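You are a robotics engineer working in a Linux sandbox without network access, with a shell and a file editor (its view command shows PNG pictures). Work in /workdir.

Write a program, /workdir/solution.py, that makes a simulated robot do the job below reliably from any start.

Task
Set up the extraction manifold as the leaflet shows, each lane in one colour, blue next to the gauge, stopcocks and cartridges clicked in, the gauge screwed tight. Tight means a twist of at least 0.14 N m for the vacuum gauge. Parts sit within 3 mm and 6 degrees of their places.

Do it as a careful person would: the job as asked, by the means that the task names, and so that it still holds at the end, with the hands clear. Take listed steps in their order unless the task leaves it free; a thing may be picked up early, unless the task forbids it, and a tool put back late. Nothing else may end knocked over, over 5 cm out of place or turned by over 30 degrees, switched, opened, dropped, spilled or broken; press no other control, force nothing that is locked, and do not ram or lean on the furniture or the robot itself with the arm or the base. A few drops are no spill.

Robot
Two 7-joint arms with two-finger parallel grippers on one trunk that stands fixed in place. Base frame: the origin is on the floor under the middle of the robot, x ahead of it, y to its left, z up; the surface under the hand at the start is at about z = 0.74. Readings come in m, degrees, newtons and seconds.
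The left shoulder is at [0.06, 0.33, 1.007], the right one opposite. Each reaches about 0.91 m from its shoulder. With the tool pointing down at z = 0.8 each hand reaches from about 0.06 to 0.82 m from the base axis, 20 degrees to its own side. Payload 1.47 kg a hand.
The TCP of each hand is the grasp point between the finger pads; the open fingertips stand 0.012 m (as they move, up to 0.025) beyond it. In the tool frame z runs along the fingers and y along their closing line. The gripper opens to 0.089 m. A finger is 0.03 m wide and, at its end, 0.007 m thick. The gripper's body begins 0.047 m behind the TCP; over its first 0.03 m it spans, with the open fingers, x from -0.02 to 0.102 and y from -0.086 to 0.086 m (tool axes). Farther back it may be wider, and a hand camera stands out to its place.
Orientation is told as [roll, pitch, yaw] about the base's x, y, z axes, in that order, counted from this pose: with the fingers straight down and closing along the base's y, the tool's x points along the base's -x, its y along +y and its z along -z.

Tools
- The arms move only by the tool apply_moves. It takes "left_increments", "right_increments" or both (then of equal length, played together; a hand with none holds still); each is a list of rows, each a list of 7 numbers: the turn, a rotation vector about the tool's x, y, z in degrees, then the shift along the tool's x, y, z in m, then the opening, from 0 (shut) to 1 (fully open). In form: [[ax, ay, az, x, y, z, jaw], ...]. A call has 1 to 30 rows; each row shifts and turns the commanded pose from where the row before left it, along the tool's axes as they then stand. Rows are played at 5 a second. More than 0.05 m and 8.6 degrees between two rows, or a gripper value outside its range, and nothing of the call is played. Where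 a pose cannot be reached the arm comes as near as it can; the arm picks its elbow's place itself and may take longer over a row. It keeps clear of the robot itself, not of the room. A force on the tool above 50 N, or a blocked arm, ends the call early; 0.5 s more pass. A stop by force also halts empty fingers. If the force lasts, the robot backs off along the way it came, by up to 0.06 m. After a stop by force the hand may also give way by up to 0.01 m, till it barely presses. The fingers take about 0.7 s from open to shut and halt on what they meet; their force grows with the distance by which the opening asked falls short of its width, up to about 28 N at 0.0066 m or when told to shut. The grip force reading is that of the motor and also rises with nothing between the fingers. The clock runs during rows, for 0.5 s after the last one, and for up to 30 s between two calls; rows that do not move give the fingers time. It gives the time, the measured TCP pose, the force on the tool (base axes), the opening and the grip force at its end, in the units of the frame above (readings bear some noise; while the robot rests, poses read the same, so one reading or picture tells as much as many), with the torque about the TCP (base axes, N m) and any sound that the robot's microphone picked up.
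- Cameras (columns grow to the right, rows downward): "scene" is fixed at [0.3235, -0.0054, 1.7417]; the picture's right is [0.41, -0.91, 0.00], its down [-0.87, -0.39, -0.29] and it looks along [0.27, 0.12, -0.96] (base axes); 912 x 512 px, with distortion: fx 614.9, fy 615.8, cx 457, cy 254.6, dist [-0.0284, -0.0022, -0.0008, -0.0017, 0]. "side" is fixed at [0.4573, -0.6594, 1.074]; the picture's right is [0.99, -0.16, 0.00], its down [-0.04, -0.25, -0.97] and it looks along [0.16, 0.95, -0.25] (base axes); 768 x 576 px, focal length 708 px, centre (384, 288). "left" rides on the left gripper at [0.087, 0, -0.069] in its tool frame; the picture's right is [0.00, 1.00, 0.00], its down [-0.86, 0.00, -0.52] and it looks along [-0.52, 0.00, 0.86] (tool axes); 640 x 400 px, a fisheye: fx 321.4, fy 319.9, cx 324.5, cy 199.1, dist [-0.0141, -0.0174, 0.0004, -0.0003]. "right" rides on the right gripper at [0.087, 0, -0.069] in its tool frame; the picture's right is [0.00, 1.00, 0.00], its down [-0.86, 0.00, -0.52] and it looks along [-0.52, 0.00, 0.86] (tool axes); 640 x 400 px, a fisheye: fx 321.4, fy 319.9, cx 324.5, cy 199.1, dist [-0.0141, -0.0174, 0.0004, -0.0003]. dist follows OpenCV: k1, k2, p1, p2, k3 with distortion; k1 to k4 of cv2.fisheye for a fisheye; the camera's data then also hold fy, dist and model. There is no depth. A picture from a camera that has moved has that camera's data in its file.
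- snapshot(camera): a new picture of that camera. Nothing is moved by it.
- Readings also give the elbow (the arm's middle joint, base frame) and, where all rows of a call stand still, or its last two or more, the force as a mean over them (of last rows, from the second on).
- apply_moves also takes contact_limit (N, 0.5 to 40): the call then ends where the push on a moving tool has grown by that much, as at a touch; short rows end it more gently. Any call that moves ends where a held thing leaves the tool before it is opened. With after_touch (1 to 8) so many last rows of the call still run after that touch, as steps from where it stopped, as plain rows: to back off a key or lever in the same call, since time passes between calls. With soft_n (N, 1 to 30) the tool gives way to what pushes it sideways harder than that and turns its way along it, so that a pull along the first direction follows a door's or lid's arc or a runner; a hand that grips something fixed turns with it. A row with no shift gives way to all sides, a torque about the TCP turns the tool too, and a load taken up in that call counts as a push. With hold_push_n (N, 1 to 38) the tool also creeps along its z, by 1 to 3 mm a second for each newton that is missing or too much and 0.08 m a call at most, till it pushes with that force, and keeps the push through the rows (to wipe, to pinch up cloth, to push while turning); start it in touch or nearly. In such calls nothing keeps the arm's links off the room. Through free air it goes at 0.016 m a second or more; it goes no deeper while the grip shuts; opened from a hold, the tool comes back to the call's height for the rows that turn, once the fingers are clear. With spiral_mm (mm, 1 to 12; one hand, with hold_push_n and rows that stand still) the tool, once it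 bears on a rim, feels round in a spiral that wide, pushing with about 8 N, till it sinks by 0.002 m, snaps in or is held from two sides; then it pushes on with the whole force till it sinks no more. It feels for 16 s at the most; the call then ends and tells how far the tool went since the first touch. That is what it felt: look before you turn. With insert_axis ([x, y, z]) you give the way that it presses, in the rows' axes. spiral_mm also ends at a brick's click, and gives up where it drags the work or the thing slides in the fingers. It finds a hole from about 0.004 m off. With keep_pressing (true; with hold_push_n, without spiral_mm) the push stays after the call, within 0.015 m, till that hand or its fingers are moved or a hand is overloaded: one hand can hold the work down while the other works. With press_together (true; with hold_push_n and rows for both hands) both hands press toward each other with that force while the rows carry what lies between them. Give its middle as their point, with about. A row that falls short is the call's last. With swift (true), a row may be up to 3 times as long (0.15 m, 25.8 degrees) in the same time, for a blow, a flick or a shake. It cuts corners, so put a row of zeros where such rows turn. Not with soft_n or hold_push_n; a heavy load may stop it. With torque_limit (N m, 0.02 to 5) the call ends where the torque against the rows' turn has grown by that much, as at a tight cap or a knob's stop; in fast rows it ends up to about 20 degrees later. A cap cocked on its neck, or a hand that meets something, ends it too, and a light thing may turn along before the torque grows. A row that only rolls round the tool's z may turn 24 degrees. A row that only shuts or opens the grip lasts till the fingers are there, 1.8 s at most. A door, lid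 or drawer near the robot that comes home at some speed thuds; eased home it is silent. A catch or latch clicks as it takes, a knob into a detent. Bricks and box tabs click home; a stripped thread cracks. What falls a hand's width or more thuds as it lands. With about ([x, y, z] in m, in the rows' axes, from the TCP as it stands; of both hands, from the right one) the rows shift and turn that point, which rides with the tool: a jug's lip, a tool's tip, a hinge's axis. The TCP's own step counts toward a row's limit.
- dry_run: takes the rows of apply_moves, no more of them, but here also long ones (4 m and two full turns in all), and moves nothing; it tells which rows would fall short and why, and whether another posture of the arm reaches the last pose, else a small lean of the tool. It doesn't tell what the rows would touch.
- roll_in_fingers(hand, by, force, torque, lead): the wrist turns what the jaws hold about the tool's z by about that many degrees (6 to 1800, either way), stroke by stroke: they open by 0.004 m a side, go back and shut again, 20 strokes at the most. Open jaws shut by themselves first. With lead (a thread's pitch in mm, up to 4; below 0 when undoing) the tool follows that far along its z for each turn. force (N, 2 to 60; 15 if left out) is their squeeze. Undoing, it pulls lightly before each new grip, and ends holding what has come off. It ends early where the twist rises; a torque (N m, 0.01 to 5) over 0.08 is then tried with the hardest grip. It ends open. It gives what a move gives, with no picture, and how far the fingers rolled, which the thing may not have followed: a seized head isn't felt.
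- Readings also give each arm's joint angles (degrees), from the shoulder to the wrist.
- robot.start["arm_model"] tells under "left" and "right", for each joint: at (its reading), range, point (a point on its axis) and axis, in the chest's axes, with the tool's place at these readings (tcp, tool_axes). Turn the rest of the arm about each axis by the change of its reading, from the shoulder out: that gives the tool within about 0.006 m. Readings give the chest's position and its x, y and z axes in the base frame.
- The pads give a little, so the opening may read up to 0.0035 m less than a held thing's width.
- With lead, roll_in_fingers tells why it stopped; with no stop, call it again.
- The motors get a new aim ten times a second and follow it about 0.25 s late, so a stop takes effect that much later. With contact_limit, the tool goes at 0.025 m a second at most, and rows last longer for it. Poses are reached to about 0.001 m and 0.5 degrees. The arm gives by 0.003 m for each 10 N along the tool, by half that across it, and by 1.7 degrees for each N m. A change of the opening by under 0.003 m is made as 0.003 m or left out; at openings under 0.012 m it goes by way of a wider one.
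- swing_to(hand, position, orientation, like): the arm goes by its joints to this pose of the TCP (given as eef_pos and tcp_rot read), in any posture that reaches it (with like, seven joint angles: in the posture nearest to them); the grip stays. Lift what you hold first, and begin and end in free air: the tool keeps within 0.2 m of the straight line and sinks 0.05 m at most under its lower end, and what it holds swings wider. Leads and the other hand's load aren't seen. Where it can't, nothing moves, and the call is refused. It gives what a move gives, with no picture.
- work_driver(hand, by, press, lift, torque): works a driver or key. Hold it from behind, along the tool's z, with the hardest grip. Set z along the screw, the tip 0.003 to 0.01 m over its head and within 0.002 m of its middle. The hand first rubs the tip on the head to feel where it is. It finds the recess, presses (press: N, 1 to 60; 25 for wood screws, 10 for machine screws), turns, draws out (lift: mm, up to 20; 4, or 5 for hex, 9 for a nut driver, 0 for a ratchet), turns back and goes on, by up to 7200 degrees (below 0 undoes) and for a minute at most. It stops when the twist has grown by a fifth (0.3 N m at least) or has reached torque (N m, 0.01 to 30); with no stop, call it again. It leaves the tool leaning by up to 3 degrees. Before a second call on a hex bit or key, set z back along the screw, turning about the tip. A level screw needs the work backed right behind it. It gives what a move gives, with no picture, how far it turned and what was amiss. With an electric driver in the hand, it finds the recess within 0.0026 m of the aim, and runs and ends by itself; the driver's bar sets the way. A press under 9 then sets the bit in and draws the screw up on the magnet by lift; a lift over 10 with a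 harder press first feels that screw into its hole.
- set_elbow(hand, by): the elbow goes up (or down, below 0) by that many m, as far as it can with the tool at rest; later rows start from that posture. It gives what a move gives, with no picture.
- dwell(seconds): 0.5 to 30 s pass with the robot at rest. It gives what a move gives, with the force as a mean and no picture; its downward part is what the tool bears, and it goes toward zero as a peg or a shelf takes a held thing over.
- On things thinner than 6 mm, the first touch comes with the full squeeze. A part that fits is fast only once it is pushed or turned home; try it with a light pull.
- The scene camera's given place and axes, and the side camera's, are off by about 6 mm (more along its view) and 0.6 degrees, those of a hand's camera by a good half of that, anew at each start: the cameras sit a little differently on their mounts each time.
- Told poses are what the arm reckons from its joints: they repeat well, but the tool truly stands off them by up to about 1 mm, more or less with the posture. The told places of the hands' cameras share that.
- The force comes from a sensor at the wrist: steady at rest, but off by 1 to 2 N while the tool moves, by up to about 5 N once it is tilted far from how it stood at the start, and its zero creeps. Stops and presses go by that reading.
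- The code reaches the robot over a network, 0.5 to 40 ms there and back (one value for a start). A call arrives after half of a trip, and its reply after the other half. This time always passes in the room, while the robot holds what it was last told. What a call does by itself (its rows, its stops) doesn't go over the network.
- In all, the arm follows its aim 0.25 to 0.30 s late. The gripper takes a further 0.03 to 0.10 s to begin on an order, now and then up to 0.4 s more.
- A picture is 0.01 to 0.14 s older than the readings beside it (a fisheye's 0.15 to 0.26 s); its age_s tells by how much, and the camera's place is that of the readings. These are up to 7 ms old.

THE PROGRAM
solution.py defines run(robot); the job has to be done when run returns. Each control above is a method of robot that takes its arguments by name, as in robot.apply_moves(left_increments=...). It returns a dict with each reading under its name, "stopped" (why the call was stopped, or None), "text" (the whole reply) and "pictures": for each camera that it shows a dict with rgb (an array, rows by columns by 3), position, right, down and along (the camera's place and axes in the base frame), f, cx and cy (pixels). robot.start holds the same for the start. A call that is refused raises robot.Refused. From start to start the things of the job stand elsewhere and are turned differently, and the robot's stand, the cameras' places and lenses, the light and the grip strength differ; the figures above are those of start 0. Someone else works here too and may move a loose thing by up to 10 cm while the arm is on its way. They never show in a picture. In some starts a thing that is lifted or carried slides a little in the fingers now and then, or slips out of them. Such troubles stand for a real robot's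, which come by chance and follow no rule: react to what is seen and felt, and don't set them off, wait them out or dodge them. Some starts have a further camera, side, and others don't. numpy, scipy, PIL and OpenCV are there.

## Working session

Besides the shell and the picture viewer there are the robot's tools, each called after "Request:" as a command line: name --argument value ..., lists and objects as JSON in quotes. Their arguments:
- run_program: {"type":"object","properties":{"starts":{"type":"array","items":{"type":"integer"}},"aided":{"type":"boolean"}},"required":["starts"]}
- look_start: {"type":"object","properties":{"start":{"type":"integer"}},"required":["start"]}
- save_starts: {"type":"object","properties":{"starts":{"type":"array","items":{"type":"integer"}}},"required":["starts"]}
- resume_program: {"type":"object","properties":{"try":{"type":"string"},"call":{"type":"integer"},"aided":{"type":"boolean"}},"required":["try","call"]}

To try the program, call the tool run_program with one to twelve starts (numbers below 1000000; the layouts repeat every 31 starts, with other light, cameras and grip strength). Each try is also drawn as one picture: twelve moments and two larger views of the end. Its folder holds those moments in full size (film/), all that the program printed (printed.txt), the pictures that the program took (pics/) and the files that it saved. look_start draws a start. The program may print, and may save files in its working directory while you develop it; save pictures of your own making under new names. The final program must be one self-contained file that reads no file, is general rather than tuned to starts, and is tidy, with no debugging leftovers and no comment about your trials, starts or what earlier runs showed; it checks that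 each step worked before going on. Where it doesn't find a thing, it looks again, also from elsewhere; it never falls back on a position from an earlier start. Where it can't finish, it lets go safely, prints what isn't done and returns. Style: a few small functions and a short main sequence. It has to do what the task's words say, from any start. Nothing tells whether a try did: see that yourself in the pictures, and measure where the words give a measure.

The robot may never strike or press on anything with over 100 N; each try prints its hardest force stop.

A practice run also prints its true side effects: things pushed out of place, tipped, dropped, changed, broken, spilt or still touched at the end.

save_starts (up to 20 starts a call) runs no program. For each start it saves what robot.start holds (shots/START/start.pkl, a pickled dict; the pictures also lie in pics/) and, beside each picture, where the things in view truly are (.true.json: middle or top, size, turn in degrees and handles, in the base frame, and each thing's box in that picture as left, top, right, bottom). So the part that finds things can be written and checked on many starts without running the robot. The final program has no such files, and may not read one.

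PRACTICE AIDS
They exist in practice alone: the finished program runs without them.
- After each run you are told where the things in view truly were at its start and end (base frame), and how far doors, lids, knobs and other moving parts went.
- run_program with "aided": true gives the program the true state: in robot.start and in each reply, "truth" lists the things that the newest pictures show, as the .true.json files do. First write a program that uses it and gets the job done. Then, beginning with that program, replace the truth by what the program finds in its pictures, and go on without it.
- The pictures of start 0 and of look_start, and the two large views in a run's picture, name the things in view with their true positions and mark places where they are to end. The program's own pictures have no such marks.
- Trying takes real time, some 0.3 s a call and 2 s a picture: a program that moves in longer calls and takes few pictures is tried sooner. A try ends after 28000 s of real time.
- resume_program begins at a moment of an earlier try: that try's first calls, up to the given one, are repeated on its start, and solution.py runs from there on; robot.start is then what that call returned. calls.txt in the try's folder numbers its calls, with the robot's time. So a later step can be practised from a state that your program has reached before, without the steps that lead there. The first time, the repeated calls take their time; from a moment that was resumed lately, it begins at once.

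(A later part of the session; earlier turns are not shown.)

```bash
cd /workdir && cat src/d_arm.py src/e_plan.py
```

```text
# ---------------------------------------------------------------- the arms

OPEN, RELEASE = 0.089, 0.007  # the widest opening; how far the fingers open to let go
DOWN = turn('y', 180)
LINKS = [(0, 0, 0), (0, 0, 0), (0.0525, 0, 0.293), (-0.0775, 0, 0.3426), (0, 0, 0), (-0.076, 0, 0.097), (0, 0, 0.1497)]
CAMERA = pose([0.087, 0, -0.069], np.array([[0, 1, 0], [-0.8557, 0, -0.5175], [-0.5175, 0, 0.8557]]).T)
FINGER = [((-15, 15), (0, 7), (-12, 0)), ((-15, 15), (0, 12.5), (-38, -12)), ((-10, 10), (0, 20), (-46, -38)),
          ((-7, 7), (0, 31), (-52, -46)), ((-7, 7), (0, 41), (-58, -52)), ((-7, 7), (0, 50), (-72, -58))]
PALM = [((-21, 30), (-54, 54), (-77, -46)), ((-41, 41), (-55, 55), (-120, -77)), ((-61, -33), (-30, 30), (-124, -77)),
        ((30, 115), (-17, 17), (-104, -55)), ((-48, 48), (-48, 48), (-260, -120))]


def shoulder(side):
    return np.array([0.06, 0.33 * side, 1.007])


def fingertip(gap):
    """How far the fingertips stand beyond the TCP at an opening."""
    return np.interp(gap, [0, 0.013, 0.027, 0.044, 0.067, 0.089], [0.0247, 0.0254, 0.0256, 0.024, 0.020, 0.0128])


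def shell(xs, ys, zs, spacing):
    """Points all over the faces of a box given in mm."""
    ticks = [np.linspace(a, b, int(abs(b - a) / spacing) + 2) for a, b in (xs, ys, zs)]
    points = np.stack(np.meshgrid(*ticks), -1).reshape(-1, 3)
    return MM * points[np.any((points == points.min(0)) | (points == points.max(0)), axis=1)]


def outline(thing):
    """Points all over a thing, in its own frame."""
    return np.vstack([shell(*np.array([points.min(0), points.max(0)]).T / MM, 10) for _, points in thing.solids])


@functools.cache
def hand_points(gap):
    finger = np.vstack([shell(*part, 7) for part in FINGER]) + [0, gap / 2, fingertip(gap)]
    return np.vstack([finger, finger * [1, -1, 1], *(shell(*part, 16) for part in PALM)])


def forward(side, joints):
    """The tool's pose for each row of joint angles."""
    R, p = np.eye(3), shoulder(side)
    for axis, angle, link in zip('zyzyzyz', joints.T, LINKS):
        R = R @ rotation(axis, -side * angle if axis == 'z' else angle)
        p = p + R @ link
    return pose(p, R * [-1, -1, 1])


def zyz(R):
    return np.degrees([np.arctan2(R[:, 1, 2], R[:, 0, 2]), np.arccos(np.clip(R[:, 2, 2], -1, 1)),
                       np.arctan2(R[:, 2, 1], -R[:, 2, 0])])


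def inverse(side, tools, flare):
    """Joint angles for tool poses, with the elbow swung out by so many degrees, and the strain of each posture."""
    z = tools[:, :3, 2]
    wrist = target = tools[:, :3, 3] - 0.2467 * z - shoulder(side)
    for _ in range(12):
        d = norm(wrist, axis=-1)
        bend = np.arccos(np.clip((d * d - 0.2977 ** 2 - 0.3513 ** 2) / (2 * 0.2977 * 0.3513), -1, 1))
        lean = np.arccos(wrist[:, 2] / d) - np.arctan2(0.3513 * np.sin(bend), 0.2977 + 0.3513 * np.cos(bend))
        upper = (Rotation.from_rotvec(-side * flare * wrist / d[:, None], degrees=True).as_matrix()
                 @ rotation('z', bearing(wrist)) @ rotation('y', np.degrees(lean) - 10.16))
        fore = upper @ rotation('y', np.degrees(bend) + 22.91)
        offset = fore[:, :, 2] - z * np.sum(fore[:, :, 2] * z, -1, keepdims=True)
        miss = target - 0.076 * offset / (norm(offset, axis=-1, keepdims=True) + 1e-9) - wrist
        wrist = wrist + 0.7 * miss
    q = np.stack([*zyz(upper), np.degrees(bend) + 22.91, *zyz(fore.transpose(0, 2, 1) @ tools[:, :3, :3] * [-1, -1, 1])], -1)
    q[:, :3] = np.where(np.abs(q[:, 2:3]) > 90, wrap(q[:, :3] * [1, -1, 1] + [180, 0, 180]), q[:, :3])
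    q[:, ::2] *= -side
    room = (apart(wrist + shoulder(side), shoulder(-side)) - 0.245) / (3 * MM)  # from the other arm
    spare = np.min([q[:, 3] - 38, 165 - q[:, 3], q[:, 5] - 14, 150 - q[:, 5], 168 - np.abs(q[:, ::2]).max(-1), room], 0)
    strain = flare / 15 + np.abs(q[:, 2]) / 60 + np.maximum(15 - spare, 0) / 5
    return q, np.where((spare > 0) & (norm(miss, axis=-1) < 2 * MM), strain, np.inf)


def posture(side, tools):
    """The easiest joint angles for each tool pose, and their strain; that is infinite for a pose out of reach."""
    joints, strains = zip(*(inverse(side, tools, flare) for flare in (0, 30, 60)))
    pick = np.argmin(strains, 0), np.arange(len(tools))
    return np.array(joints)[pick], np.array(strains)[pick]


class Arm:
    def __init__(self, robot, name):
        self.robot, self.name, self.side = robot, name, 1 if name == 'left' else -1
        self.reply, self.mount, self.gap = robot.start, CAMERA, OPEN
        self.load = None  # the thing held, with its pose in the tool's frame
        self.taken = None  # the plan by which it was gripped
        self.heard = ''
        self.slips = []  # the places where it lost a load
        self.missed = []  # the tool poses of grips that got nothing
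        self.shunned = []  # the joint angles of postures that led to trouble

    def read(self, what):
        return np.array(self.reply[f'{self.name}_{what}'])

    @property
    def tool(self):
        roll, pitch, yaw = self.read('tcp_rot')
        return pose(self.read('eef_pos')) @ turn('z', yaw) @ turn('y', pitch) @ turn('x', roll) @ DOWN

    @property
    def points(self):
        """Points all over the hand and what it holds, in the tool's frame."""
        hand = hand_points(round(max(self.gap, float(self.read('grip_width'))), 3))
        return np.vstack([hand, carry(self.load.pose, outline(self.load))]) if self.load else hand

    def call(self, control, **arguments):
        """Runs one of the robot's controls. Returns why it stopped early, if it did."""
        try:
            self.reply = getattr(self.robot, control)(**arguments)
        except self.robot.Refused as refusal:
            raise Trouble(f'the {self.name} arm refused a move: {refusal}') from None
        self.heard += ''.join(line for line in self.reply['text'].splitlines() if 'heard' in line)
        if self.load and self.gap == 0 and self.read('grip_width') < 0.004:
            lost, self.load = self.load, None
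            self.slips.append(self.tool[:3, 3])
            raise Trouble(f'{lost} slipped out of the fingers')
        return self.reply['stopped']

    def play(self, rows, **options):
        rows = [[*map(float, row), min(float(self.gap) / OPEN, 1)] for row in rows]
        for first in range(0, len(rows), 30):
            if stopped := self.call('apply_moves', **{f'{self.name}_increments': rows[first:first + 30]}, **options):
                return stopped

    def rest(self, rows=2, **options):
        return self.play(np.zeros((rows, 6)), **options)

    def grip(self, gap):
        self.gap = gap
        self.rest(3)
        return float(self.read('grip_width'))

    def move(self, goal, step=0.02, **options):
        """Moves the tool in a straight line."""
        way = inv(self.tool) @ goal
        swing = Rotation.from_matrix(way[:3, :3]).as_rotvec(degrees=True)
        count = int(max(norm(way[:3, 3]) / step, norm(swing) / 8)) + 1
        slides = Rotation.from_rotvec(-np.outer(np.arange(count), swing) / count, degrees=True).apply(way[:3, 3] / count)
        return self.play([[*swing / count, *slide] for slide in slides] + [np.zeros(6)], **options)

    def swing(self, joints, goal):
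        """Goes to a pose by the joints."""
        R = goal[:3, :3] @ DOWN[:3, :3]
        yaw = bearing(R[:, 0]) if abs(R[2, 0]) < 0.9999 else bearing(R[:, 1]) - 90
        R = rotation('z', -yaw) @ R
        angles = np.degrees([np.arctan2(-R[1, 2], R[1, 1]), np.arctan2(-R[2, 0], R[0, 0])]).tolist() + [float(wrap(yaw))]
        if stopped := self.call('swing_to', hand=self.name, position=goal[:3, 3].tolist(), orientation=angles, like=joints.tolist()):
            raise Trouble(f'the {self.name} arm was stopped on its way: {stopped}')

    def look(self):
        self.rest()
        return View(self.robot.snapshot(camera=self.name)['pictures'][self.name], self.tool @ self.mount)


# ---------------------------------------------------------------- planning

Plan = namedtuple('Plan', 'tool width gap cost')  # where the hand grips, what width it meets, how wide it opens
REGRASP = 25  # the cost of putting a part down to grip it anew


class Relief:
    """The heights of all that stands on the bench."""
    CELL, SIZE = 1.5 * MM, (600, 860)

    def __init__(self, backdrop, things):
        heights = np.zeros_like(backdrop)
        solids = [points for thing in things for _, points in moved(thing.pose, thing.solids)]
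        for points in sorted(solids, key=lambda points: points[:, 2].max()):
            hull = cv2.convexHull(np.int32((points[:, :2] - CORNER) / self.CELL * 16))
            cv2.fillConvexPoly(heights, hull, points[:, 2].max(), cv2.LINE_8, 4)
        self.grown = {0: np.maximum(heights, backdrop)}

    def above(self, points, margin=0):
        """How far points lie over the relief, once that is widened by a margin (mm)."""
        if margin not in self.grown:
            disc = cv2.getStructuringElement(cv2.MORPH_ELLIPSE, (2 * round(margin * MM / self.CELL) + 1,) * 2)
            self.grown[margin] = cv2.dilate(self.grown[0], disc)
        col, row = (np.clip((points[..., k] - CORNER[k]) / self.CELL + 0.5, 0, self.SIZE[k] - 1).astype(int) for k in (0, 1))
        return points[..., 2] - self.grown[margin][row, col]

    def clearance(self, poses, points, margin):
        """For each pose, the least height over the relief of the points that ride with it."""
        batches = np.array_split(poses, len(poses) // 200 + 1)
        return np.hstack([self.above(points @ T[:, :3, :3].transpose(0, 2, 1) + T[:, None, :3, 3], margin).min(1) for T in batches])

    def lifted(self, tools, points, least=0.0):
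        """The tool poses, raised until the points are well clear, also of any small part that was overlooked."""
        lowest = (tools[:, 2, :3] @ points.T).min(1) + tools[:, 2, 3]
        return shift(z=np.maximum(0.02 - self.clearance(tools, points, 12), TABLE + 0.08 - lowest).clip(least) / MM) @ tools

    def hides(self, point, tools):
        """Whether something stands between a point and the hand's camera."""
        eyes = (tools @ CAMERA)[:, None, :3, 3]
        return self.above(point + np.linspace(0.05, 0.6, 20)[:, None] * (eyes - point)).min(1) < 0


def aimed(point, heading, tilt=0):
    """A tool at a point, fingers down, its camera toward the heading; a tilt raises the camera's side."""
    return pose(point) @ turn('z', np.add(heading, 180)) @ DOWN @ turn('y', tilt)


def grid(*axes):
    return [a.ravel() for a in np.meshgrid(*axes)]


def effort(arm, tools, gaps, relief):
    """How awkward it is to come down to each tool pose; infinite if out of reach, or if the hand would touch."""
    cost, gaps = np.full(len(tools), np.inf), np.broadcast_to(np.round(gaps, 3), len(tools))
    level = np.abs(tools[:, 2, 1]) < 0.1
    if level.any():
        cost[level] = (posture(arm.side, tools[level])[1] + posture(arm.side, shift(z=90) @ tools[level])[1]) / 2
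    for gap in set(gaps[np.isfinite(cost)]):
        for margin, penalty in ((1.5, np.inf), (3, 2), (6, 1)):
            these = np.isfinite(cost) & (gaps == gap)
            cost[these] += np.where(relief.clearance(tools[these], hand_points(gap), margin) < MM, penalty, 0)
    return cost


def detour(arm, tools, then=None):
    """A cost for the way that the joints have to go, and for postures like those that led to trouble."""
    joints = posture(arm.side, tools)[0]
    cost = np.abs(joints - (arm.read('joint angles') if then is None else then)).max(-1) / 90
    return cost + sum(6 * (np.abs(joints - shunned).max(-1) < 30) for shunned in arm.shunned)


def legs(side, start, end):
    """The stops into which a swing by the joints is cut so that each leg keeps near its straight line."""
    way = forward(side, np.linspace(start, end, 21))[:, :3, 3]
    if norm(way - np.linspace(way[0], way[-1], 21), axis=-1).max() < 0.12 and way[:, 2].min() > way[[0, -1], 2].min() - 0.03:
        return [end]
    return legs(side, start, (start + end) / 2) + legs(side, (start + end) / 2, end)


def travel(arm, goal, relief):
    """Swings the arm to a pose in free air, by a way that clears the relief."""
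    start, ((end,), (strain,)) = arm.read('joint angles'), posture(arm.side, goal[None])
    if np.isinf(strain):
        raise Trouble(f'a place is out of the {arm.name} arm\'s reach')
    for lift, lead in itertools.product((0, 3, 6, 10, 15, 22, 30), (0.5, 0.2, 0)):
        stops = [start + share * (end - start) - [0, lift, 0, 0, 0, 0, 0] for share in sorted({lead, 1 - lead}) if lift]
        pairs = list(itertools.pairwise([start, *stops, end]))
        way = forward(arm.side, np.vstack([np.linspace(a, b, 40) for a, b in pairs]))
        clearance = relief.clearance(way, arm.points, 8)
        if clearance.min() > min(0.012, clearance[0] - MM):
            *stops, _ = [stop for a, b in pairs for stop in legs(arm.side, a, b)]
            arm.shunned.append(end)
            for stop in stops:
                arm.swing(stop, forward(arm.side, stop[None])[0])
            arm.swing(end, goal)
            return arm.shunned.pop()
    arm.shunned.append(end)
    raise Trouble(f'the {arm.name} arm finds no free way')


def rise(arm, relief):
    """Draws the hand straight up until it and its load are clear."""
    arm.move(relief.lifted(arm.tool[None], arm.points, 0.02)[0], step=0.015)


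def hold_point(thing):
    """The point of a thing that the pads centre on, and how far they reach below it."""
    kind = KINDS[thing.kind]
    if thing.lying:
        return thing.at(kind.waist), (kind.width / 2 - 2 * (thing.middle[2] > TRAY_TOP)) * MM
    return thing.at(kind.top - 8), 8 * MM


def grasps(thing, exact):
    """Ways to grip a thing from above; the exact ones leave no doubt about how it then sits in the fingers."""
    point, below = hold_point(thing)
    gripped = thing.solids[-1:] if thing.kind in ('rack', 'lid') else thing.solids
    body = np.vstack([points for _, points in moved(thing.pose, gripped)])
    along = bearing(thing.pose[:3, 2]) if thing.lying else bearing(thing.pose[:3, 0]) + (thing.twist or 0)
    for angle, tilt, slide in itertools.product(range(0, 360, 15), range(-30, 61, 10), (0, -10, 10)):
        skew = abs(wrap(2 * angle)) / 2
        cost, true = abs(tilt) / 10 + abs(slide) / 4, True
        if thing.lying:
            true = skew == 0 and abs(tilt) <= {'stopcock': 0, 'cartridge': 20, 'tube': 60}[thing.kind] and not slide
            cost += 4 if skew == 90 else np.inf if skew > 45 else skew / 10 + 3 * (thing.kind == 'stopcock' and tilt != 0)
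        elif thing.kind == 'stopcock':
            true, cost = skew <= 15, cost + (0 if skew <= 15 else skew / 10)
        elif thing.kind in ('rack', 'lid'):
            cost += (90 - skew) / 15 + 3 * abs(slide)
        elif thing.kind == 'gauge':
            true = not (tilt or slide)
        across = turn('z', along + angle)[:3, 1]
        span = (body - point) @ across
        sin, cos = np.sin(np.radians(abs(tilt))), np.cos(np.radians(tilt))
        x = slide * MM - np.sign(tilt) * max(0.015 - below / (2 * sin + 1e-9), 0)
        depth = (below - (0.015 + np.sign(tilt) * x) * sin) / cos
        if abs(x) < 0.012 and depth > 0 and (true or not exact) and np.isfinite(cost):
            width = KINDS[thing.kind].width * MM if thing.lying and 0 < skew < 90 else np.ptp(span)  # the grip turns it straight
            middle = point + across * (span.min() + span.max()) / 2
            tool = aimed(middle, along + angle, tilt) @ pose([-x, 0, depth - fingertip(width)])
            yield Plan(tool, width, min(np.ptp(span) + 0.012, OPEN), cost)
            yield Plan(tool, width, min(np.ptp(span) + 0.006, OPEN), cost + 1.5)


def choose_grasp(arm, thing, goals, relief, exact):
    """The easiest grasp with which the arm can also put the thing at one of its goals."""
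    tools, widths, gaps, costs = map(np.array, zip(*grasps(thing, exact)))
    costs += effort(arm, tools, gaps, relief) + detour(arm, tools) + 3 * relief.hides(thing.middle, shift(z=70) @ tools)
    for tool in arm.missed:
        costs += 15 * (apart(tools[:, :3, 3], tool[:3, 3]) < 6 * MM) * (np.abs(tools[:, :3, 1] @ tool[:3, 1]) > 0.98)
    plan = Plan(None, None, None, np.inf)
    for k in np.argsort(costs)[:120]:
        if costs[k] >= plan.cost:
            break
        closing = np.arange(widths[k], gaps[k], 0.008).round(3)
        if all(relief.clearance(tools[k:k + 1], hand_points(gap), 0) > 0 for gap in closing):
            total = costs[k] + placing(arm, inv(tools[k]) @ thing.pose, widths[k], goals, relief)[1]
            plan = min(plan, Plan(tools[k], widths[k], gaps[k], total), key=lambda option: option.cost)
    return plan


def placing(arm, held, width, goals, relief):
    """The easiest tool pose with which a held thing is at one of its goals (poses and costs), and its cost."""
    poses, costs = goals
    tools = poses @ inv(held)
    costs = costs + effort(arm, tools, width + RELEASE, relief) + detour(arm, tools) / 2
    return tools[np.argmin(costs)], costs.min()


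def free_spot(relief, arms, near, radius):
    """A free place on the bench, with room for the hand, in easy reach of the arms, above all of the first."""
    x, y = grid(np.arange(0.34, 0.75, 0.015), np.arange(-0.45, 0.58, 0.015))
    spots = np.stack([x, y, np.full_like(x, TABLE)], -1)
    cost = apart(spots, near)
    for weight, height, reach in ((10, 0, radius), (1, 55, 115)):
        disc = np.vstack([rod(None, height, height, r)[1][:24] for r in np.arange(reach, 0, -12)])
        cost += weight * (relief.clearance(pose(spots), disc, 9) < 0)
    for weight, arm in zip((3, 1.5), arms):
        cost += weight * np.maximum(np.abs(apart(spots, shoulder(arm.side)) - 0.53) - 0.1, 0)
    return spots[np.argmin(cost)]
```

```bash
cd /workdir && cat src/g_task.py
```

```text
# ---------------------------------------------------------------- picking up and putting down

def seats(bench, thing):
    """The poses in which a thing may be fitted, and their costs. A tube may be left to slide down the last bit."""
    spins = np.zeros(1) if thing.kind in ('rack', 'lid') else np.arange(0, 360, 5 if thing.lying else 15)
    spins, short = grid(spins, [0, 15] if thing.kind == 'tube' else [0])
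    costs = short / 3 + (0 if thing.twist is None else np.abs(wrap(spins + thing.twist - HANDLES)) / 60)
    return bench.tank.pose @ seat(thing.kind, thing.colour) @ shift(z=short) @ turn('z', spins), costs


def clearings(bench, arm, thing, reserved=()):
    """The poses in which a thing may be put down on a free part of the bench, and their costs."""
    relief = Relief(bench.backdrop, [t for t in (bench.tray, bench.tank, *bench.loose, *reserved) if t is not thing])
    yaws = np.arange(0, 360, 20)
    if thing.kind not in PARTS:
        return pose(free_spot(relief, [arm], thing.middle, 115)) @ turn('z', yaws), 0
    spot = free_spot(relief, bench.hands(arm), thing.middle, 55)
    yaw, roll = grid(yaws, [0] if thing.lying else np.arange(0, 360, 15))
    lying = pose([*spot[:2], 0]) @ turn('z', yaw) @ laid(thing.kind, TABLE) @ shift(z=-KINDS[thing.kind].top / 2)
    heading, tilt = (yaw + 180, 60) if thing.kind == 'tube' else (yaw, 0)  # a tube has to be gripped from its open end
    regrasp = [effort(hand, aimed(spot + [0, 0, 0.026], heading, tilt), 0.03, relief) for hand in bench.hands(arm)]
    return lying @ turn('z', roll), np.abs(wrap(heading)) / 60 + np.min(regrasp, 0)


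def plan_for(bench, arm, thing, reserved):
    """An arm and a grasp for a thing. If it is in the way or can't be fitted with any grasp, also where it is to go."""
    relief, options = bench.relief([thing]), []
    for aside, (extra, hand) in itertools.product((False, True), zip((0, 5), bench.hands(arm))):
        extra += REGRASP * (aside and not reserved)
        if (thing.kind != 'gauge' if aside else not reserved) and all(extra < plan.cost for _, plan, _ in options):
            goals = clearings(bench, hand, thing, reserved) if aside else seats(bench, thing)
            plan = choose_grasp(hand, thing, goals, relief, not aside)
            options.append((hand, plan._replace(cost=plan.cost + extra), goals if aside else None))
    return min(options, key=lambda option: option[1].cost)


def draw_tray(bench, arm, way):
    """Presses on the tray with shut fingers, draws it a short way along the bench, and looks it over anew."""
    before, relief = bench.tray.pose, bench.relief([bench.tray])
    x, y, heading = grid(np.arange(-100, 101, 10), np.arange(-40, 41, 10), range(0, 360, 30))
    tools = aimed((before @ shift(x, y, 22))[:, :3, 3] + [0, 0, fingertip(0)], heading)
    lever = np.abs(np.cross(tools[:, :3, 3] - before[:3, 3], way / norm(way))[:, 2])
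    cost = effort(arm, tools, 0, relief) + effort(arm, pose(way) @ tools, 0, Relief(bench.backdrop, bench.manifold()))
    tool = tools[np.argmin(cost + detour(arm, tools) + 200 * lever)]
    if np.isinf(cost.min()):
        raise Trouble('there is no room for the fingers on the tray')
    hover(bench, arm, Plan(tool, 0, 0, 0))
    arm.move(shift(z=-3) @ tool, step=0.005, contact_limit=3)
    log('on tray', (arm.tool - tool)[:3, 3] / MM, way, carry(inv(before), tool[:3, 3]))  #dev
    if arm.tool[2, 3] < tool[2, 3] + 3 * MM:
        arm.rest(3, hold_push_n=8, keep_pressing=True)
        arm.move(pose(way) @ arm.tool, step=0.003, hold_push_n=8)
    rise(arm, relief)
    bench.survey()
    bench.sweep(arm)
    bench.tray_drawn += (bench.tray.pose - before)[:3, 3]
    log('tray drawn', bench.tray_drawn, bearing(bench.tray.pose[:3, 0]) - bearing(before[:3, 0]))  #dev


def make_room(bench, arm, thing, reserved):
    """Draws the tray aside, or moves a neighbour, if that makes a part much easier to grip. Returns whether it did."""
    def meets(one, things, margin=3, backdrop=0 * bench.backdrop):
        return Relief(backdrop, things).above(carry(one.pose, outline(one)) * [1, 1, 0] + [0, 0, TABLE], margin).min() < -5 * MM

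    def cost_with(tray, others):
        trial = copy.copy(bench)
        trial.tray, trial.loose = tray, others
        may_lean = bench.fumbled == str(thing) and thing.lying and meets(thing, [tray, *others], 9)
        return plan_for(trial, arm, thing, reserved)[1].cost + 2 * REGRASP * may_lean

    others = [t for t in bench.loose if t is not thing]
    options = [(cost_with(bench.tray, others), None)]
    stowed = [t for t in others if level_under(t.middle, [bench.tray]) > TABLE]
    beside = [t for t in others if t not in stowed]
    fixed = [thing, *bench.manifold(), *(t for t in beside if t.kind not in PARTS)]
    for angle, length in itertools.product(range(0, 360, 45), (0.02, 0.036)):
        way = length * rotation('z', angle + bearing(bench.tray.pose[:3, 0]))[:, 0]
        tray, *riding = [replace(t, pose=pose(way) @ t.pose) for t in (bench.tray, *stowed)]
        if norm(bench.tray_drawn + way) < 0.038 and not meets(tray, fixed, 3, bench.backdrop):
            extra = 8 + 100 * length + sum((2 if t.lying else 20) * meets(tray, [t]) for t in beside)
            options.append((cost_with(tray, riding + beside) + extra, functools.partial(draw_tray, bench, arm, way)))
    for other in others:
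        if other.kind in PARTS and apart(other.middle, thing.middle) < 0.1 and not reserved:
            extra = REGRASP + plan_for(bench, arm, other, [thing])[1].cost
            options.append((cost_with(bench.tray, [t for t in others if t is not other]) + extra,
                            functools.partial(pick, bench, arm, other.kind, other.colour, [thing])))
    least, remedy = min(options, key=lambda option: option[0])
    log('make room', thing, options[0][0], least, remedy and remedy.args[2:4], len(options), check=thing)  #dev
    bench.fumbled = None
    if remedy:
        remedy()
    return bool(remedy)


def hover(bench, arm, plan):
    bench.use(arm).gap = plan.gap
    relief, points = bench.relief(), np.vstack([arm.points, hand_points(round(plan.gap, 3))])
    travel(arm, relief.lifted(plan.tool[None], points, 0.05)[0], relief)


def grip(bench, arm, thing, plan):
    """Comes down on a thing, grips it, and lifts it clear."""
    relief, touch = bench.relief([thing]), thing.lying and plan.gap < 0.04
    arm.gap, bench.fumbled = plan.gap, str(thing)
    arm.missed.append(plan.tool)
    arm.move(pose([0, 0, arm.tool[2, 3] - plan.tool[2, 3]]) @ plan.tool)
    arm.move(shift(z=-2 if touch else 0.5) @ plan.tool, step=0.005, contact_limit=2.5 if touch else 4)
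    log('descended', (arm.tool - plan.tool)[:3, 3] / MM, arm.reply['stopped'])  #dev
    if arm.tool[2, 3] > plan.tool[2, 3] + 3 * MM:
        raise Trouble(f'the fingers met something on their way to {thing}')
    if arm.grip(0) < (KINDS[thing.kind].width - 4.5) * MM:
        raise Trouble(f'the fingers missed {thing}')
    log('gripped', thing, float(arm.read('grip_width')), plan.width, plan.gap)  #dev
    bench.loose.remove(thing)
    bench.fumbled, arm.missed = None, []
    held = inv(arm.tool) @ thing.pose
    held[1, 3] = (inv(plan.tool) @ thing.pose)[1, 3]  # the fingers centre it
    arm.load, arm.taken = replace(thing, pose=held), plan
    rise(arm, relief)
    if thing.kind == 'stopcock' and thing.lying and arm.read('grip_width') < 0.016 < plan.width:
        held[1, 3], arm.load.twist = 0, 180  # the squeeze has rolled its handle upward
        arm.taken = plan._replace(width=0.013)
    log('lifted', float(arm.read('grip_width')), check=replace(arm.load, pose=arm.tool @ held))  #dev


def put_down(bench, arm, tool):
    """Lowers the load to a tool pose, or until it rests, and lets go."""
    relief = bench.relief()
    travel(arm, relief.lifted(tool[None], arm.points)[0], relief)
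    arm.move(shift(z=-20) @ tool, step=0.005, contact_limit=3)
    bench.loose.append(replace(arm.load, pose=tool @ arm.load.pose))
    log('put down', (arm.tool - tool)[:3, 3] / MM, check=bench.loose[-1])  #dev
    let_go(bench, arm)


def let_go(bench, arm):
    """Opens the fingers a little and draws the hand up."""
    if arm.gap == 0:
        width = max(arm.read('grip_width') + MM, arm.taken.width if arm.load else 0.013)
        arm.load = None
        arm.grip(width + RELEASE)
    rise(arm, bench.relief())


def pick(bench, arm, kind, colour, reserved=()):
    """Looks at a thing from close above and picks it up. Returns the arm that holds it, or None if it was set aside."""
    for looks in range(8):
        thing = bench.find(arm, kind, colour)
        arm, plan, goals = plan_for(bench, arm, thing, reserved)
        awkward = kind in PARTS and (plan.cost > REGRASP or bench.fumbled == str(thing))
        if awkward and looks and make_room(bench, arm, thing, reserved):
            continue
        if np.isinf(plan.cost) or awkward and not looks:
            log('awkward', thing, plan.cost, check=thing)  #dev
            sides = np.abs(wrap(np.arange(0, 360, 15) - 90 * looks)) / 20
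            bench.confirm(bench.look_at(bench.use(arm), thing.middle, costs=sides), thing)
            continue
        hover(bench, arm, plan)
        hidden = bench.relief([thing]).hides(thing.middle, arm.tool[None])[0]
        seen = bench.confirm(arm.look(), thing)
        log('hover', thing, plan.cost, hidden, seen and (seen.score, (seen.middle - thing.middle) / MM, seen.twist), check=seen)  #dev
        if hidden and not seen:
            bench.loose.append(seen := thing)
        if not seen:
            continue
        hand, closer, goals = plan_for(bench, arm, seen, reserved)
        if np.isinf(closer.cost):
            continue
        log('plan', hand.name, closer.cost, 'aside' if goals else 'direct', closer.gap, closer.tool[:3, 0].round(1), closer.tool[:3, 2].round(1))  #dev
        way = inv(plan.tool) @ closer.tool
        if hand is not arm or norm(way[:3, 3]) > 0.025 or np.trace(way[:3, :3]) < 2.7:
            if looks < 2 or apart(seen.middle, thing.middle) > 5 * MM:
                continue
            hover(bench, hand, closer)
        grip(bench, hand, seen, closer)
        if not goals:
            return hand
        return put_down(bench, hand, placing(hand, hand.load.pose, closer.width, goals, bench.relief())[0])
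    raise Trouble(f'{Thing(kind, colour)} could not be picked up')


def take(bench, arm, thing):
    """Picks a thing up with a grip that lets it be fitted. Returns the arm that holds it."""
    for _ in range(4):
        if hand := pick(bench, arm, thing.kind, thing.colour):
            return hand
    raise Trouble(f'there is no good grip for {thing}')


# ---------------------------------------------------------------- fitting

def seat_pose(bench, arm):
    """The easiest tool pose with which the load sits in its seat."""
    tool, cost = placing(arm, arm.load.pose, arm.taken.width, seats(bench, arm.load), bench.relief())
    if np.isinf(cost):
        raise Trouble(f'the seat of {arm.load} cannot be reached')
    return tool


def check_hold(arm, view):
    """Measures how the rack or the lid hangs in the fingers. One that has slid hangs askew, and has to be gripped anew."""
    T = arm.tool @ arm.load.pose
    seen, _, agreeing = adjust(sightings(view, lanes_of(arm.load.kind), T, 0.015), T, 5 * MM)
    log('in hand', agreeing, (inv(T) @ seen)[:3, 3] / MM, wrap(bearing(seen[:3, 0]) - bearing(T[:3, 0])))  #dev
    if agreeing > 1:
        arm.load.pose = inv(arm.tool) @ seen
        if apart(seen[:3, 3], T[:3, 3]) > 2.5 * MM or abs(wrap(bearing(seen[:3, 0]) - bearing(T[:3, 0]))) > 2:
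            raise Trouble(f'{arm.load} has slid in the fingers')


def lower(arm, tool, entry, spiral):
    """Lowers the load into its seat with a light push, feeling for the hole if it meets the rim. True if it is in."""
    def short():
        log('  lower', (arm.tool - tool)[:3, 3] / MM, arm.reply['stopped'], arm.read('ft_force'), arm.heard, check=replace(arm.load, pose=arm.tool @ arm.load.pose))  #dev
        return (arm.tool[2, 3] - tool[2, 3]) / MM

    def push(force):
        arm.move(shift(z=-6) @ tool, step=0.002 if entry < 20 else 0.004, contact_limit=force)
        return short()

    arm.rest(1)
    arm.move(shift(z=entry + 7) @ tool, step=0.005, contact_limit=4)
    touch, slack = push(4), max(4.5, entry / 4)
    if touch < 2.5 or push(9) < max(slack, min(touch - 1.5, 7)):
        return True
    if spiral:
        arm.rest(hold_push_n=8, spiral_mm=spiral, insert_axis=(-arm.tool[2, :3]).tolist())
    return short() < slack + 0.5 or 'snap' in arm.heard


def insert(bench, arm):
    """Carries the load to the manifold and sets it into its seat."""
    thing, large = arm.load, arm.load.kind in ('rack', 'lid')
    by_rim = thing.kind == 'cartridge' and thing.pose[2, 2] < -0.7  # held so, it would creep in the fingers in a spiral
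    bench.left.heard = bench.right.heard = ''
    for radius in (2.5, 4.5):
        view = bench.measure(arm, thing.kind, posture(arm.side, seat_pose(bench, arm)[None])[0][0])
        if large:
            check_hold(arm, view)
        tool, relief = seat_pose(bench, arm), bench.relief()
        travel(arm, relief.lifted(tool[None], arm.points)[0], relief)
        for sideways in (0, 1.8, -1.8) if by_rim else (0,):
            if lower(arm, tool @ shift(y=sideways), KINDS[thing.kind].entry, 0 if large or by_rim else radius):
                return
        rise(arm, relief)
    raise Trouble(f'{thing} does not go into its seat')


def click(bench, arm):
    """Presses the gripped part home. Returns whether it has been heard to click."""
    for force in (24, 32):
        arm.move(shift(z=-force / 2) @ arm.tool, step=0.001, contact_limit=force)
        log('press', arm.tool[:3, 3], arm.reply['stopped'], arm.read('ft_force'), arm.heard)  #dev
        if 'snap' in bench.left.heard + bench.right.heard:
            return True


def regrip(bench, arm, depth, headings, spins=0, costs=0):
    """Grips the thing that was fitted last from above, so that it can be turned by a spin. Returns which way it took."""
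    thing = bench.manifold()[-1]
    width = KINDS[thing.kind].width * MM
    gap = width + RELEASE + 0.004 * (thing.kind == 'cartridge')
    start = aimed(thing.at(KINDS[thing.kind].top - depth + fingertip(width) / MM), headings)
    end = start @ turn('z', -spins)
    relief = Relief(bench.backdrop, bench.manifold()[:-1])
    winding = np.abs(posture(arm.side, end)[0] - posture(arm.side, start)[0]).max(-1) > np.abs(spins) + 20
    k = np.argmin(costs + effort(arm, start, gap, relief) + effort(arm, end, gap, relief) + 50 * winding + detour(arm, start))
    arm.gap = gap
    travel(arm, shift(z=depth + 20) @ start[k], bench.relief())
    arm.rest(1)
    arm.move(start[k], step=0.005, contact_limit=4)
    if arm.tool[2, 3] > start[k, 2, 3] + 4 * MM or not -0.003 < arm.grip(0) - width < 0.005:
        raise Trouble(f'the fingers missed {thing}')
    return k


def turn_handle(bench, arm, thing):
    """Turns a stopcock that rests in its port till its handle points to the front. Ends with it gripped."""
    for _ in range(6):
        view = bench.inspect(arm, thing, [thing.twist])
        if not view:
            raise Trouble(f'{thing} does not stand in its port')
        yaw, under = bearing(bench.tank.pose[:3, 0]), moved(inv(seat('stopcock', thing.colour)), bench.stack(thing.colour)[:1])
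        twist, facing = find_handle(view, bench.manifold()[-1], under), bearing(arm.tool[:3, 0]) - yaw
        log('handle', thing.twist, twist, facing, check=(seen := replace(bench.manifold()[-1], twist=twist)))  #dev
        if abs(wrap(twist - facing)) > 50:
            thing.twist = facing + 100
            continue
        thing.twist = twist
        off = wrap(HANDLES - thing.twist)
        skew, spin = grid([0, -10, 10, 180], np.array([off, off / 2]))
        k = regrip(bench, arm, 16, yaw + thing.twist + skew, spin, np.minimum(np.abs(skew), 10) / 10 + 20 * (spin != off))
        log('turn', skew[k], spin[k], float(arm.read('grip_width')), check=seen)  #dev
        if abs(spin[k]) > 1.5:
            arm.move(arm.tool @ turn('z', -spin[k]))
            thing.twist += spin[k]
        if abs(off) < 10 and spin[k] == off:
            return
        let_go(bench, arm)
    raise Trouble(f'the handle of {thing} could not be turned')


def tighten(arm):
    """Screws the gripped gauge on. Returns whether it got tight."""
    arm.load, arm.gap = None, 0.05
    for _ in range(4):
        stopped = arm.call('roll_in_fingers', hand=arm.name, by=720, force=25, torque=0.2, lead=1.0)
        log('roll', stopped, arm.tool[:3, 3])  #dev
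        if stopped:
            return 'torque asked' in stopped


def fasten(bench, arm, thing):
    """Screws or clicks a thing home that rests in its seat, and lets go of it."""
    if thing.kind == 'stopcock':
        let_go(bench, arm)
        turn_handle(bench, arm, thing)
    elif thing.kind in ('gauge', 'cartridge') and not arm.load:
        regrip(bench, arm, 16, np.arange(0, 360, 15))
    if thing.kind == 'gauge' and not tighten(arm) or thing.kind in ('stopcock', 'cartridge') and not click(bench, arm):
        raise Trouble(f'{thing} does not hold fast')
    let_go(bench, arm)


def fit(bench, thing, again):
    """Fetches a thing, fits it, and looks whether it is in place."""
    arm = bench.use(bench.left if thing.kind in ('rack', 'lid') else bench.right)
    if not (again and bench.inspect(arm, thing)):
        below = Thing('stopcock', thing.colour, twist=HANDLES)
        if again and thing.kind == 'cartridge' and not bench.inspect(arm, below):
            fit(bench, below, False)
        arm = take(bench, arm, thing)
        insert(bench, arm)
        if thing.kind == 'stopcock':
            thing.twist = bearing((inv(bench.tank.pose) @ arm.tool @ arm.load.pose)[:3, 0]) + (arm.load.twist or 0)
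        bench.fitted.append(replace(thing, pose=seat(thing.kind, thing.colour)))
    fasten(bench, arm, thing)
    if not bench.inspect(arm, thing, [HANDLES] if thing.kind == 'stopcock' else (-90, 90)):
        raise Trouble(f'{thing} is not in its place')
    log('FITTED', thing, check=bench.manifold()[-1])  #dev


# ---------------------------------------------------------------- moving the tank

def work_poses(tank):
    """Sets of tool poses of which one each is needed at the tank: upright over both ends, level from both sides."""
    yaw = bearing(tank[:3, 0])
    upright = [aimed(carry(tank, [x, 0, 0.17]), yaw + np.arange(0, 360, 90)) for x in (-0.074, 0.137)]
    level = [aimed(carry(tank, [x, 0, 0.136]), yaw + side + np.arange(-21, 22, 14), 90) @ shift(z=-19)
             for x in (-0.04, 0.04) for side in (-90, 90)]
    return np.array(upright + level)


def tank_route(bench, movable):
    """The cost and the stops of a way, of one or two straight legs, on which the tank gets to where it is best worked on."""
    T, relief, body = bench.tank.pose, bench.relief([bench.tank, *movable]), outline(bench.tank)
    x, y = grid(np.arange(0.36 - T[0, 3], 0.1, 0.015), np.arange(-0.3, 0.3, 0.015))
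    here, ways = np.zeros(3), np.stack([x, y, 0 * x], -1)

    def free(shifts, margin):
        return relief.clearance(pose(shifts) @ T, body, margin) > 0

    def crowding(shifts):
        parts = Relief(bench.backdrop, [t for t in bench.loose if t.kind in PARTS[1:]])
        return sum(parts.clearance(pose(shifts) @ T, body * [1, 1, 0], margin) < 0 for margin in (36, 48, 60, 72))

    def straight(a, b):
        line = np.linspace(a, b, 25)
        return np.all(free(line, 6) | (norm(line, axis=-1) < 0.012))

    ways = np.vstack([here, ways[free(ways, 9)]])
    tools = pose(ways)[:, None, None] @ work_poses(T)
    strain = np.minimum(*(posture(side, tools.reshape(-1, 4, 4))[1] + 2 * (side > 0) for side in (-1, 1)))
    cost = strain.reshape(tools.shape[:3]).min(-1).clip(0, 20).sum(-1) / 2
    cost += 30 * np.maximum(apart(ways + T[:3, 3], shoulder(-1)) - 0.56, 0) + 2 * ~free(ways, 30) + 2 * crowding(ways)
    cost += 60 * np.maximum(apart(ways + T[:3, 3], shoulder(1)) - 0.6, 0) + 3 * norm(ways, axis=-1) + 3 * ways.any(-1)
    corners = [way for way in ways[1::5] if straight(here, way)]
    for k in np.argsort(cost):
        goal = ways[k]
        for via in [here] + sorted(corners, key=lambda via: norm(via) + norm(goal - via))[:30]:
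            if straight(via, goal):
                log('tank goal', len(movable), via, goal + T[:3, 3], cost[k], cost[0])  #dev
                return cost[k], [stop for stop in (via, goal) if stop.any()]


def clear_route(bench):
    """Chooses the tank's way. Where that pays, it sets aside what lies there."""
    lid = [t for t in bench.loose if t.kind == 'lid']
    choices = [[], lid, lid + [t for t in bench.loose if t.lying]]
    costs, routes = zip(*(tank_route(bench, movable) for movable in choices))
    k = np.argmin(np.add(costs, (0, 4, 12)))
    lane = [replace(bench.tank, pose=pose(way) @ bench.tank.pose)
            for a, b in itertools.pairwise([np.zeros(3), *routes[k]]) for way in np.linspace(a, b, 60)]
    in_the_way = [t for t in choices[k] if Relief(bench.backdrop, lane).above(carry(t.pose, outline(t)) * [1, 1, 0], 9).min() < -0.83]
    for thing in in_the_way:
        pick(bench, bench.left, thing.kind, thing.colour, lane)
    return clear_route(bench) if in_the_way else routes[k]


def bring_near(bench, thing, again):
    """Draws the tank by one of its long walls to where both arms reach it."""
    arm = bench.use(bench.left)
    route = clear_route(bench)
    if not route:
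        return
    bench.measure(arm)
    T, relief, gap = bench.tank.pose, bench.relief(), 0.019
    side, heading, tilt = grid([-1, 1], [0, 180], [-20, -10, 0, 10, 20])
    walls = carry(T, np.outer(side, [0, 0.0386, 0]) + [0, 0, 0.085])
    tools = aimed(walls, bearing(T[:3, 0]) + heading, tilt) @ shift(z=-8)
    cost = effort(arm, tools, gap, relief) + sum(posture(arm.side, pose(way) @ tools)[1] for way in route)
    cost += np.abs(tilt) / 5 + detour(arm, tools) - 3 * side * (T[:3, 1] @ route[0]) / norm(route[0])
    tool, arm.gap = tools[np.argmin(cost)], gap
    travel(arm, relief.lifted(tool[None], arm.points)[0], relief)
    arm.rest(1)
    arm.move(tool, step=0.005, contact_limit=4)
    if arm.tool[2, 3] > tool[2, 3] + 5 * MM or not 0.004 < arm.grip(0) < 0.01:
        raise Trouble('the fingers missed the wall of the tank')
    start = arm.tool
    arm.move(shift(z=5) @ start)  # this takes most of the weight off its feet
    for a, b in itertools.pairwise([np.zeros(3)] + route):
        arm.move(pose(b - a) @ arm.tool, step=0.012)
        log('drag', (arm.tool - pose(b) @ start)[:3, 3] / MM, arm.read('ft_force'), arm.read('grip_width'), arm.reply['stopped'])  #dev
    arm.move(shift(z=-5) @ arm.tool, step=0.002)
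    bench.tank.pose = pose((arm.tool - start)[:3, 3] * [1, 1, 0]) @ T
    let_go(bench, arm)
    bench.measure(arm)


# ---------------------------------------------------------------- the job

def get_bearings(bench, thing, again):
    """Finds everything, and measures how the left hand's camera and the scene camera sit."""
    bench.survey()
    rack = bench.find(bench.left, 'rack', None)
    T = bench.calibrate(bench.left, rack.pose)
    bench.survey()
    if apart(bench.find(bench.left, 'rack', None).middle, rack.middle) > 3 * MM:
        raise Trouble('the rack has been moved meanwhile')
    bench.scene_error = (rack.pose - T)[:3, 3] * [1, 1, 0]
    for known in (bench.tank, bench.tray, *bench.loose):
        known.pose = pose(-bench.scene_error) @ known.pose


def find_small_parts(bench, thing, again):
    """Measures how the right hand's camera sits, and looks over the tray with it."""
    bench.calibrate(bench.use(bench.right), bench.tank.pose @ seat('rack'))
    bench.sweep(bench.right)


def make_safe(bench):
    """Puts down what the hands hold, lets go, and takes the arms out of the way."""
    for arm in (bench.left, bench.right):
        if arm.load:
            rise(arm, bench.relief())
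            tool, cost = arm.taken.tool, np.inf
            if arm.load.kind in PARTS:
                goals = clearings(bench, arm, replace(arm.load, pose=tool @ arm.load.pose))
                aside, cost = placing(arm, arm.load.pose, arm.taken.width, goals, bench.relief())
            put_down(bench, arm, aside if cost < 12 else tool)
        let_go(bench, arm)
        bench.park(arm)


def persist(bench, step, thing):
    """Runs a step. After trouble it makes all safe, looks at the bench anew, and tries again."""
    for attempt in range(6):
        try:
            if attempt:
                make_safe(bench)
                bench.survey()
            return step(bench, thing, attempt > 0)
        except Trouble as trouble:
            print(f'Trouble: {trouble}.')
            log('TROUBLE', trouble)  #dev
    raise Trouble(f'gave up on {thing}')


def job():
    def each(kind, colours=LANES):
        return [(fit, Thing(kind, colour, twist=HANDLES if kind == 'stopcock' else None)) for colour in colours]

    inner_first = sorted(LANES, key=lambda colour: abs(LANES[colour]))  # there is little room beside the knob
    return [(get_bearings, 'finding the things'), (fit, Thing('rack')), (bring_near, 'moving the tank'),
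            (find_small_parts, 'finding the small parts'), *each('tube'), (fit, Thing('lid')), (fit, Thing('gauge')),
            *each('stopcock', inner_first), *each('cartridge')]


def run(robot):
    bench, steps = Bench(robot), job()
    try:
        while steps:
            checkpoint(bench, steps)  #dev
            persist(bench, *steps[0])
            steps.pop(0)
        print('The manifold is set up.')
    except Trouble as trouble:
        print(f'Stopped: {trouble}. Not fitted:', ', '.join(str(thing) for step, thing in steps if step is fit))
    try:
        make_safe(bench)
    except Trouble as trouble:
        print(f'The arms stay where they are: {trouble}.')
```

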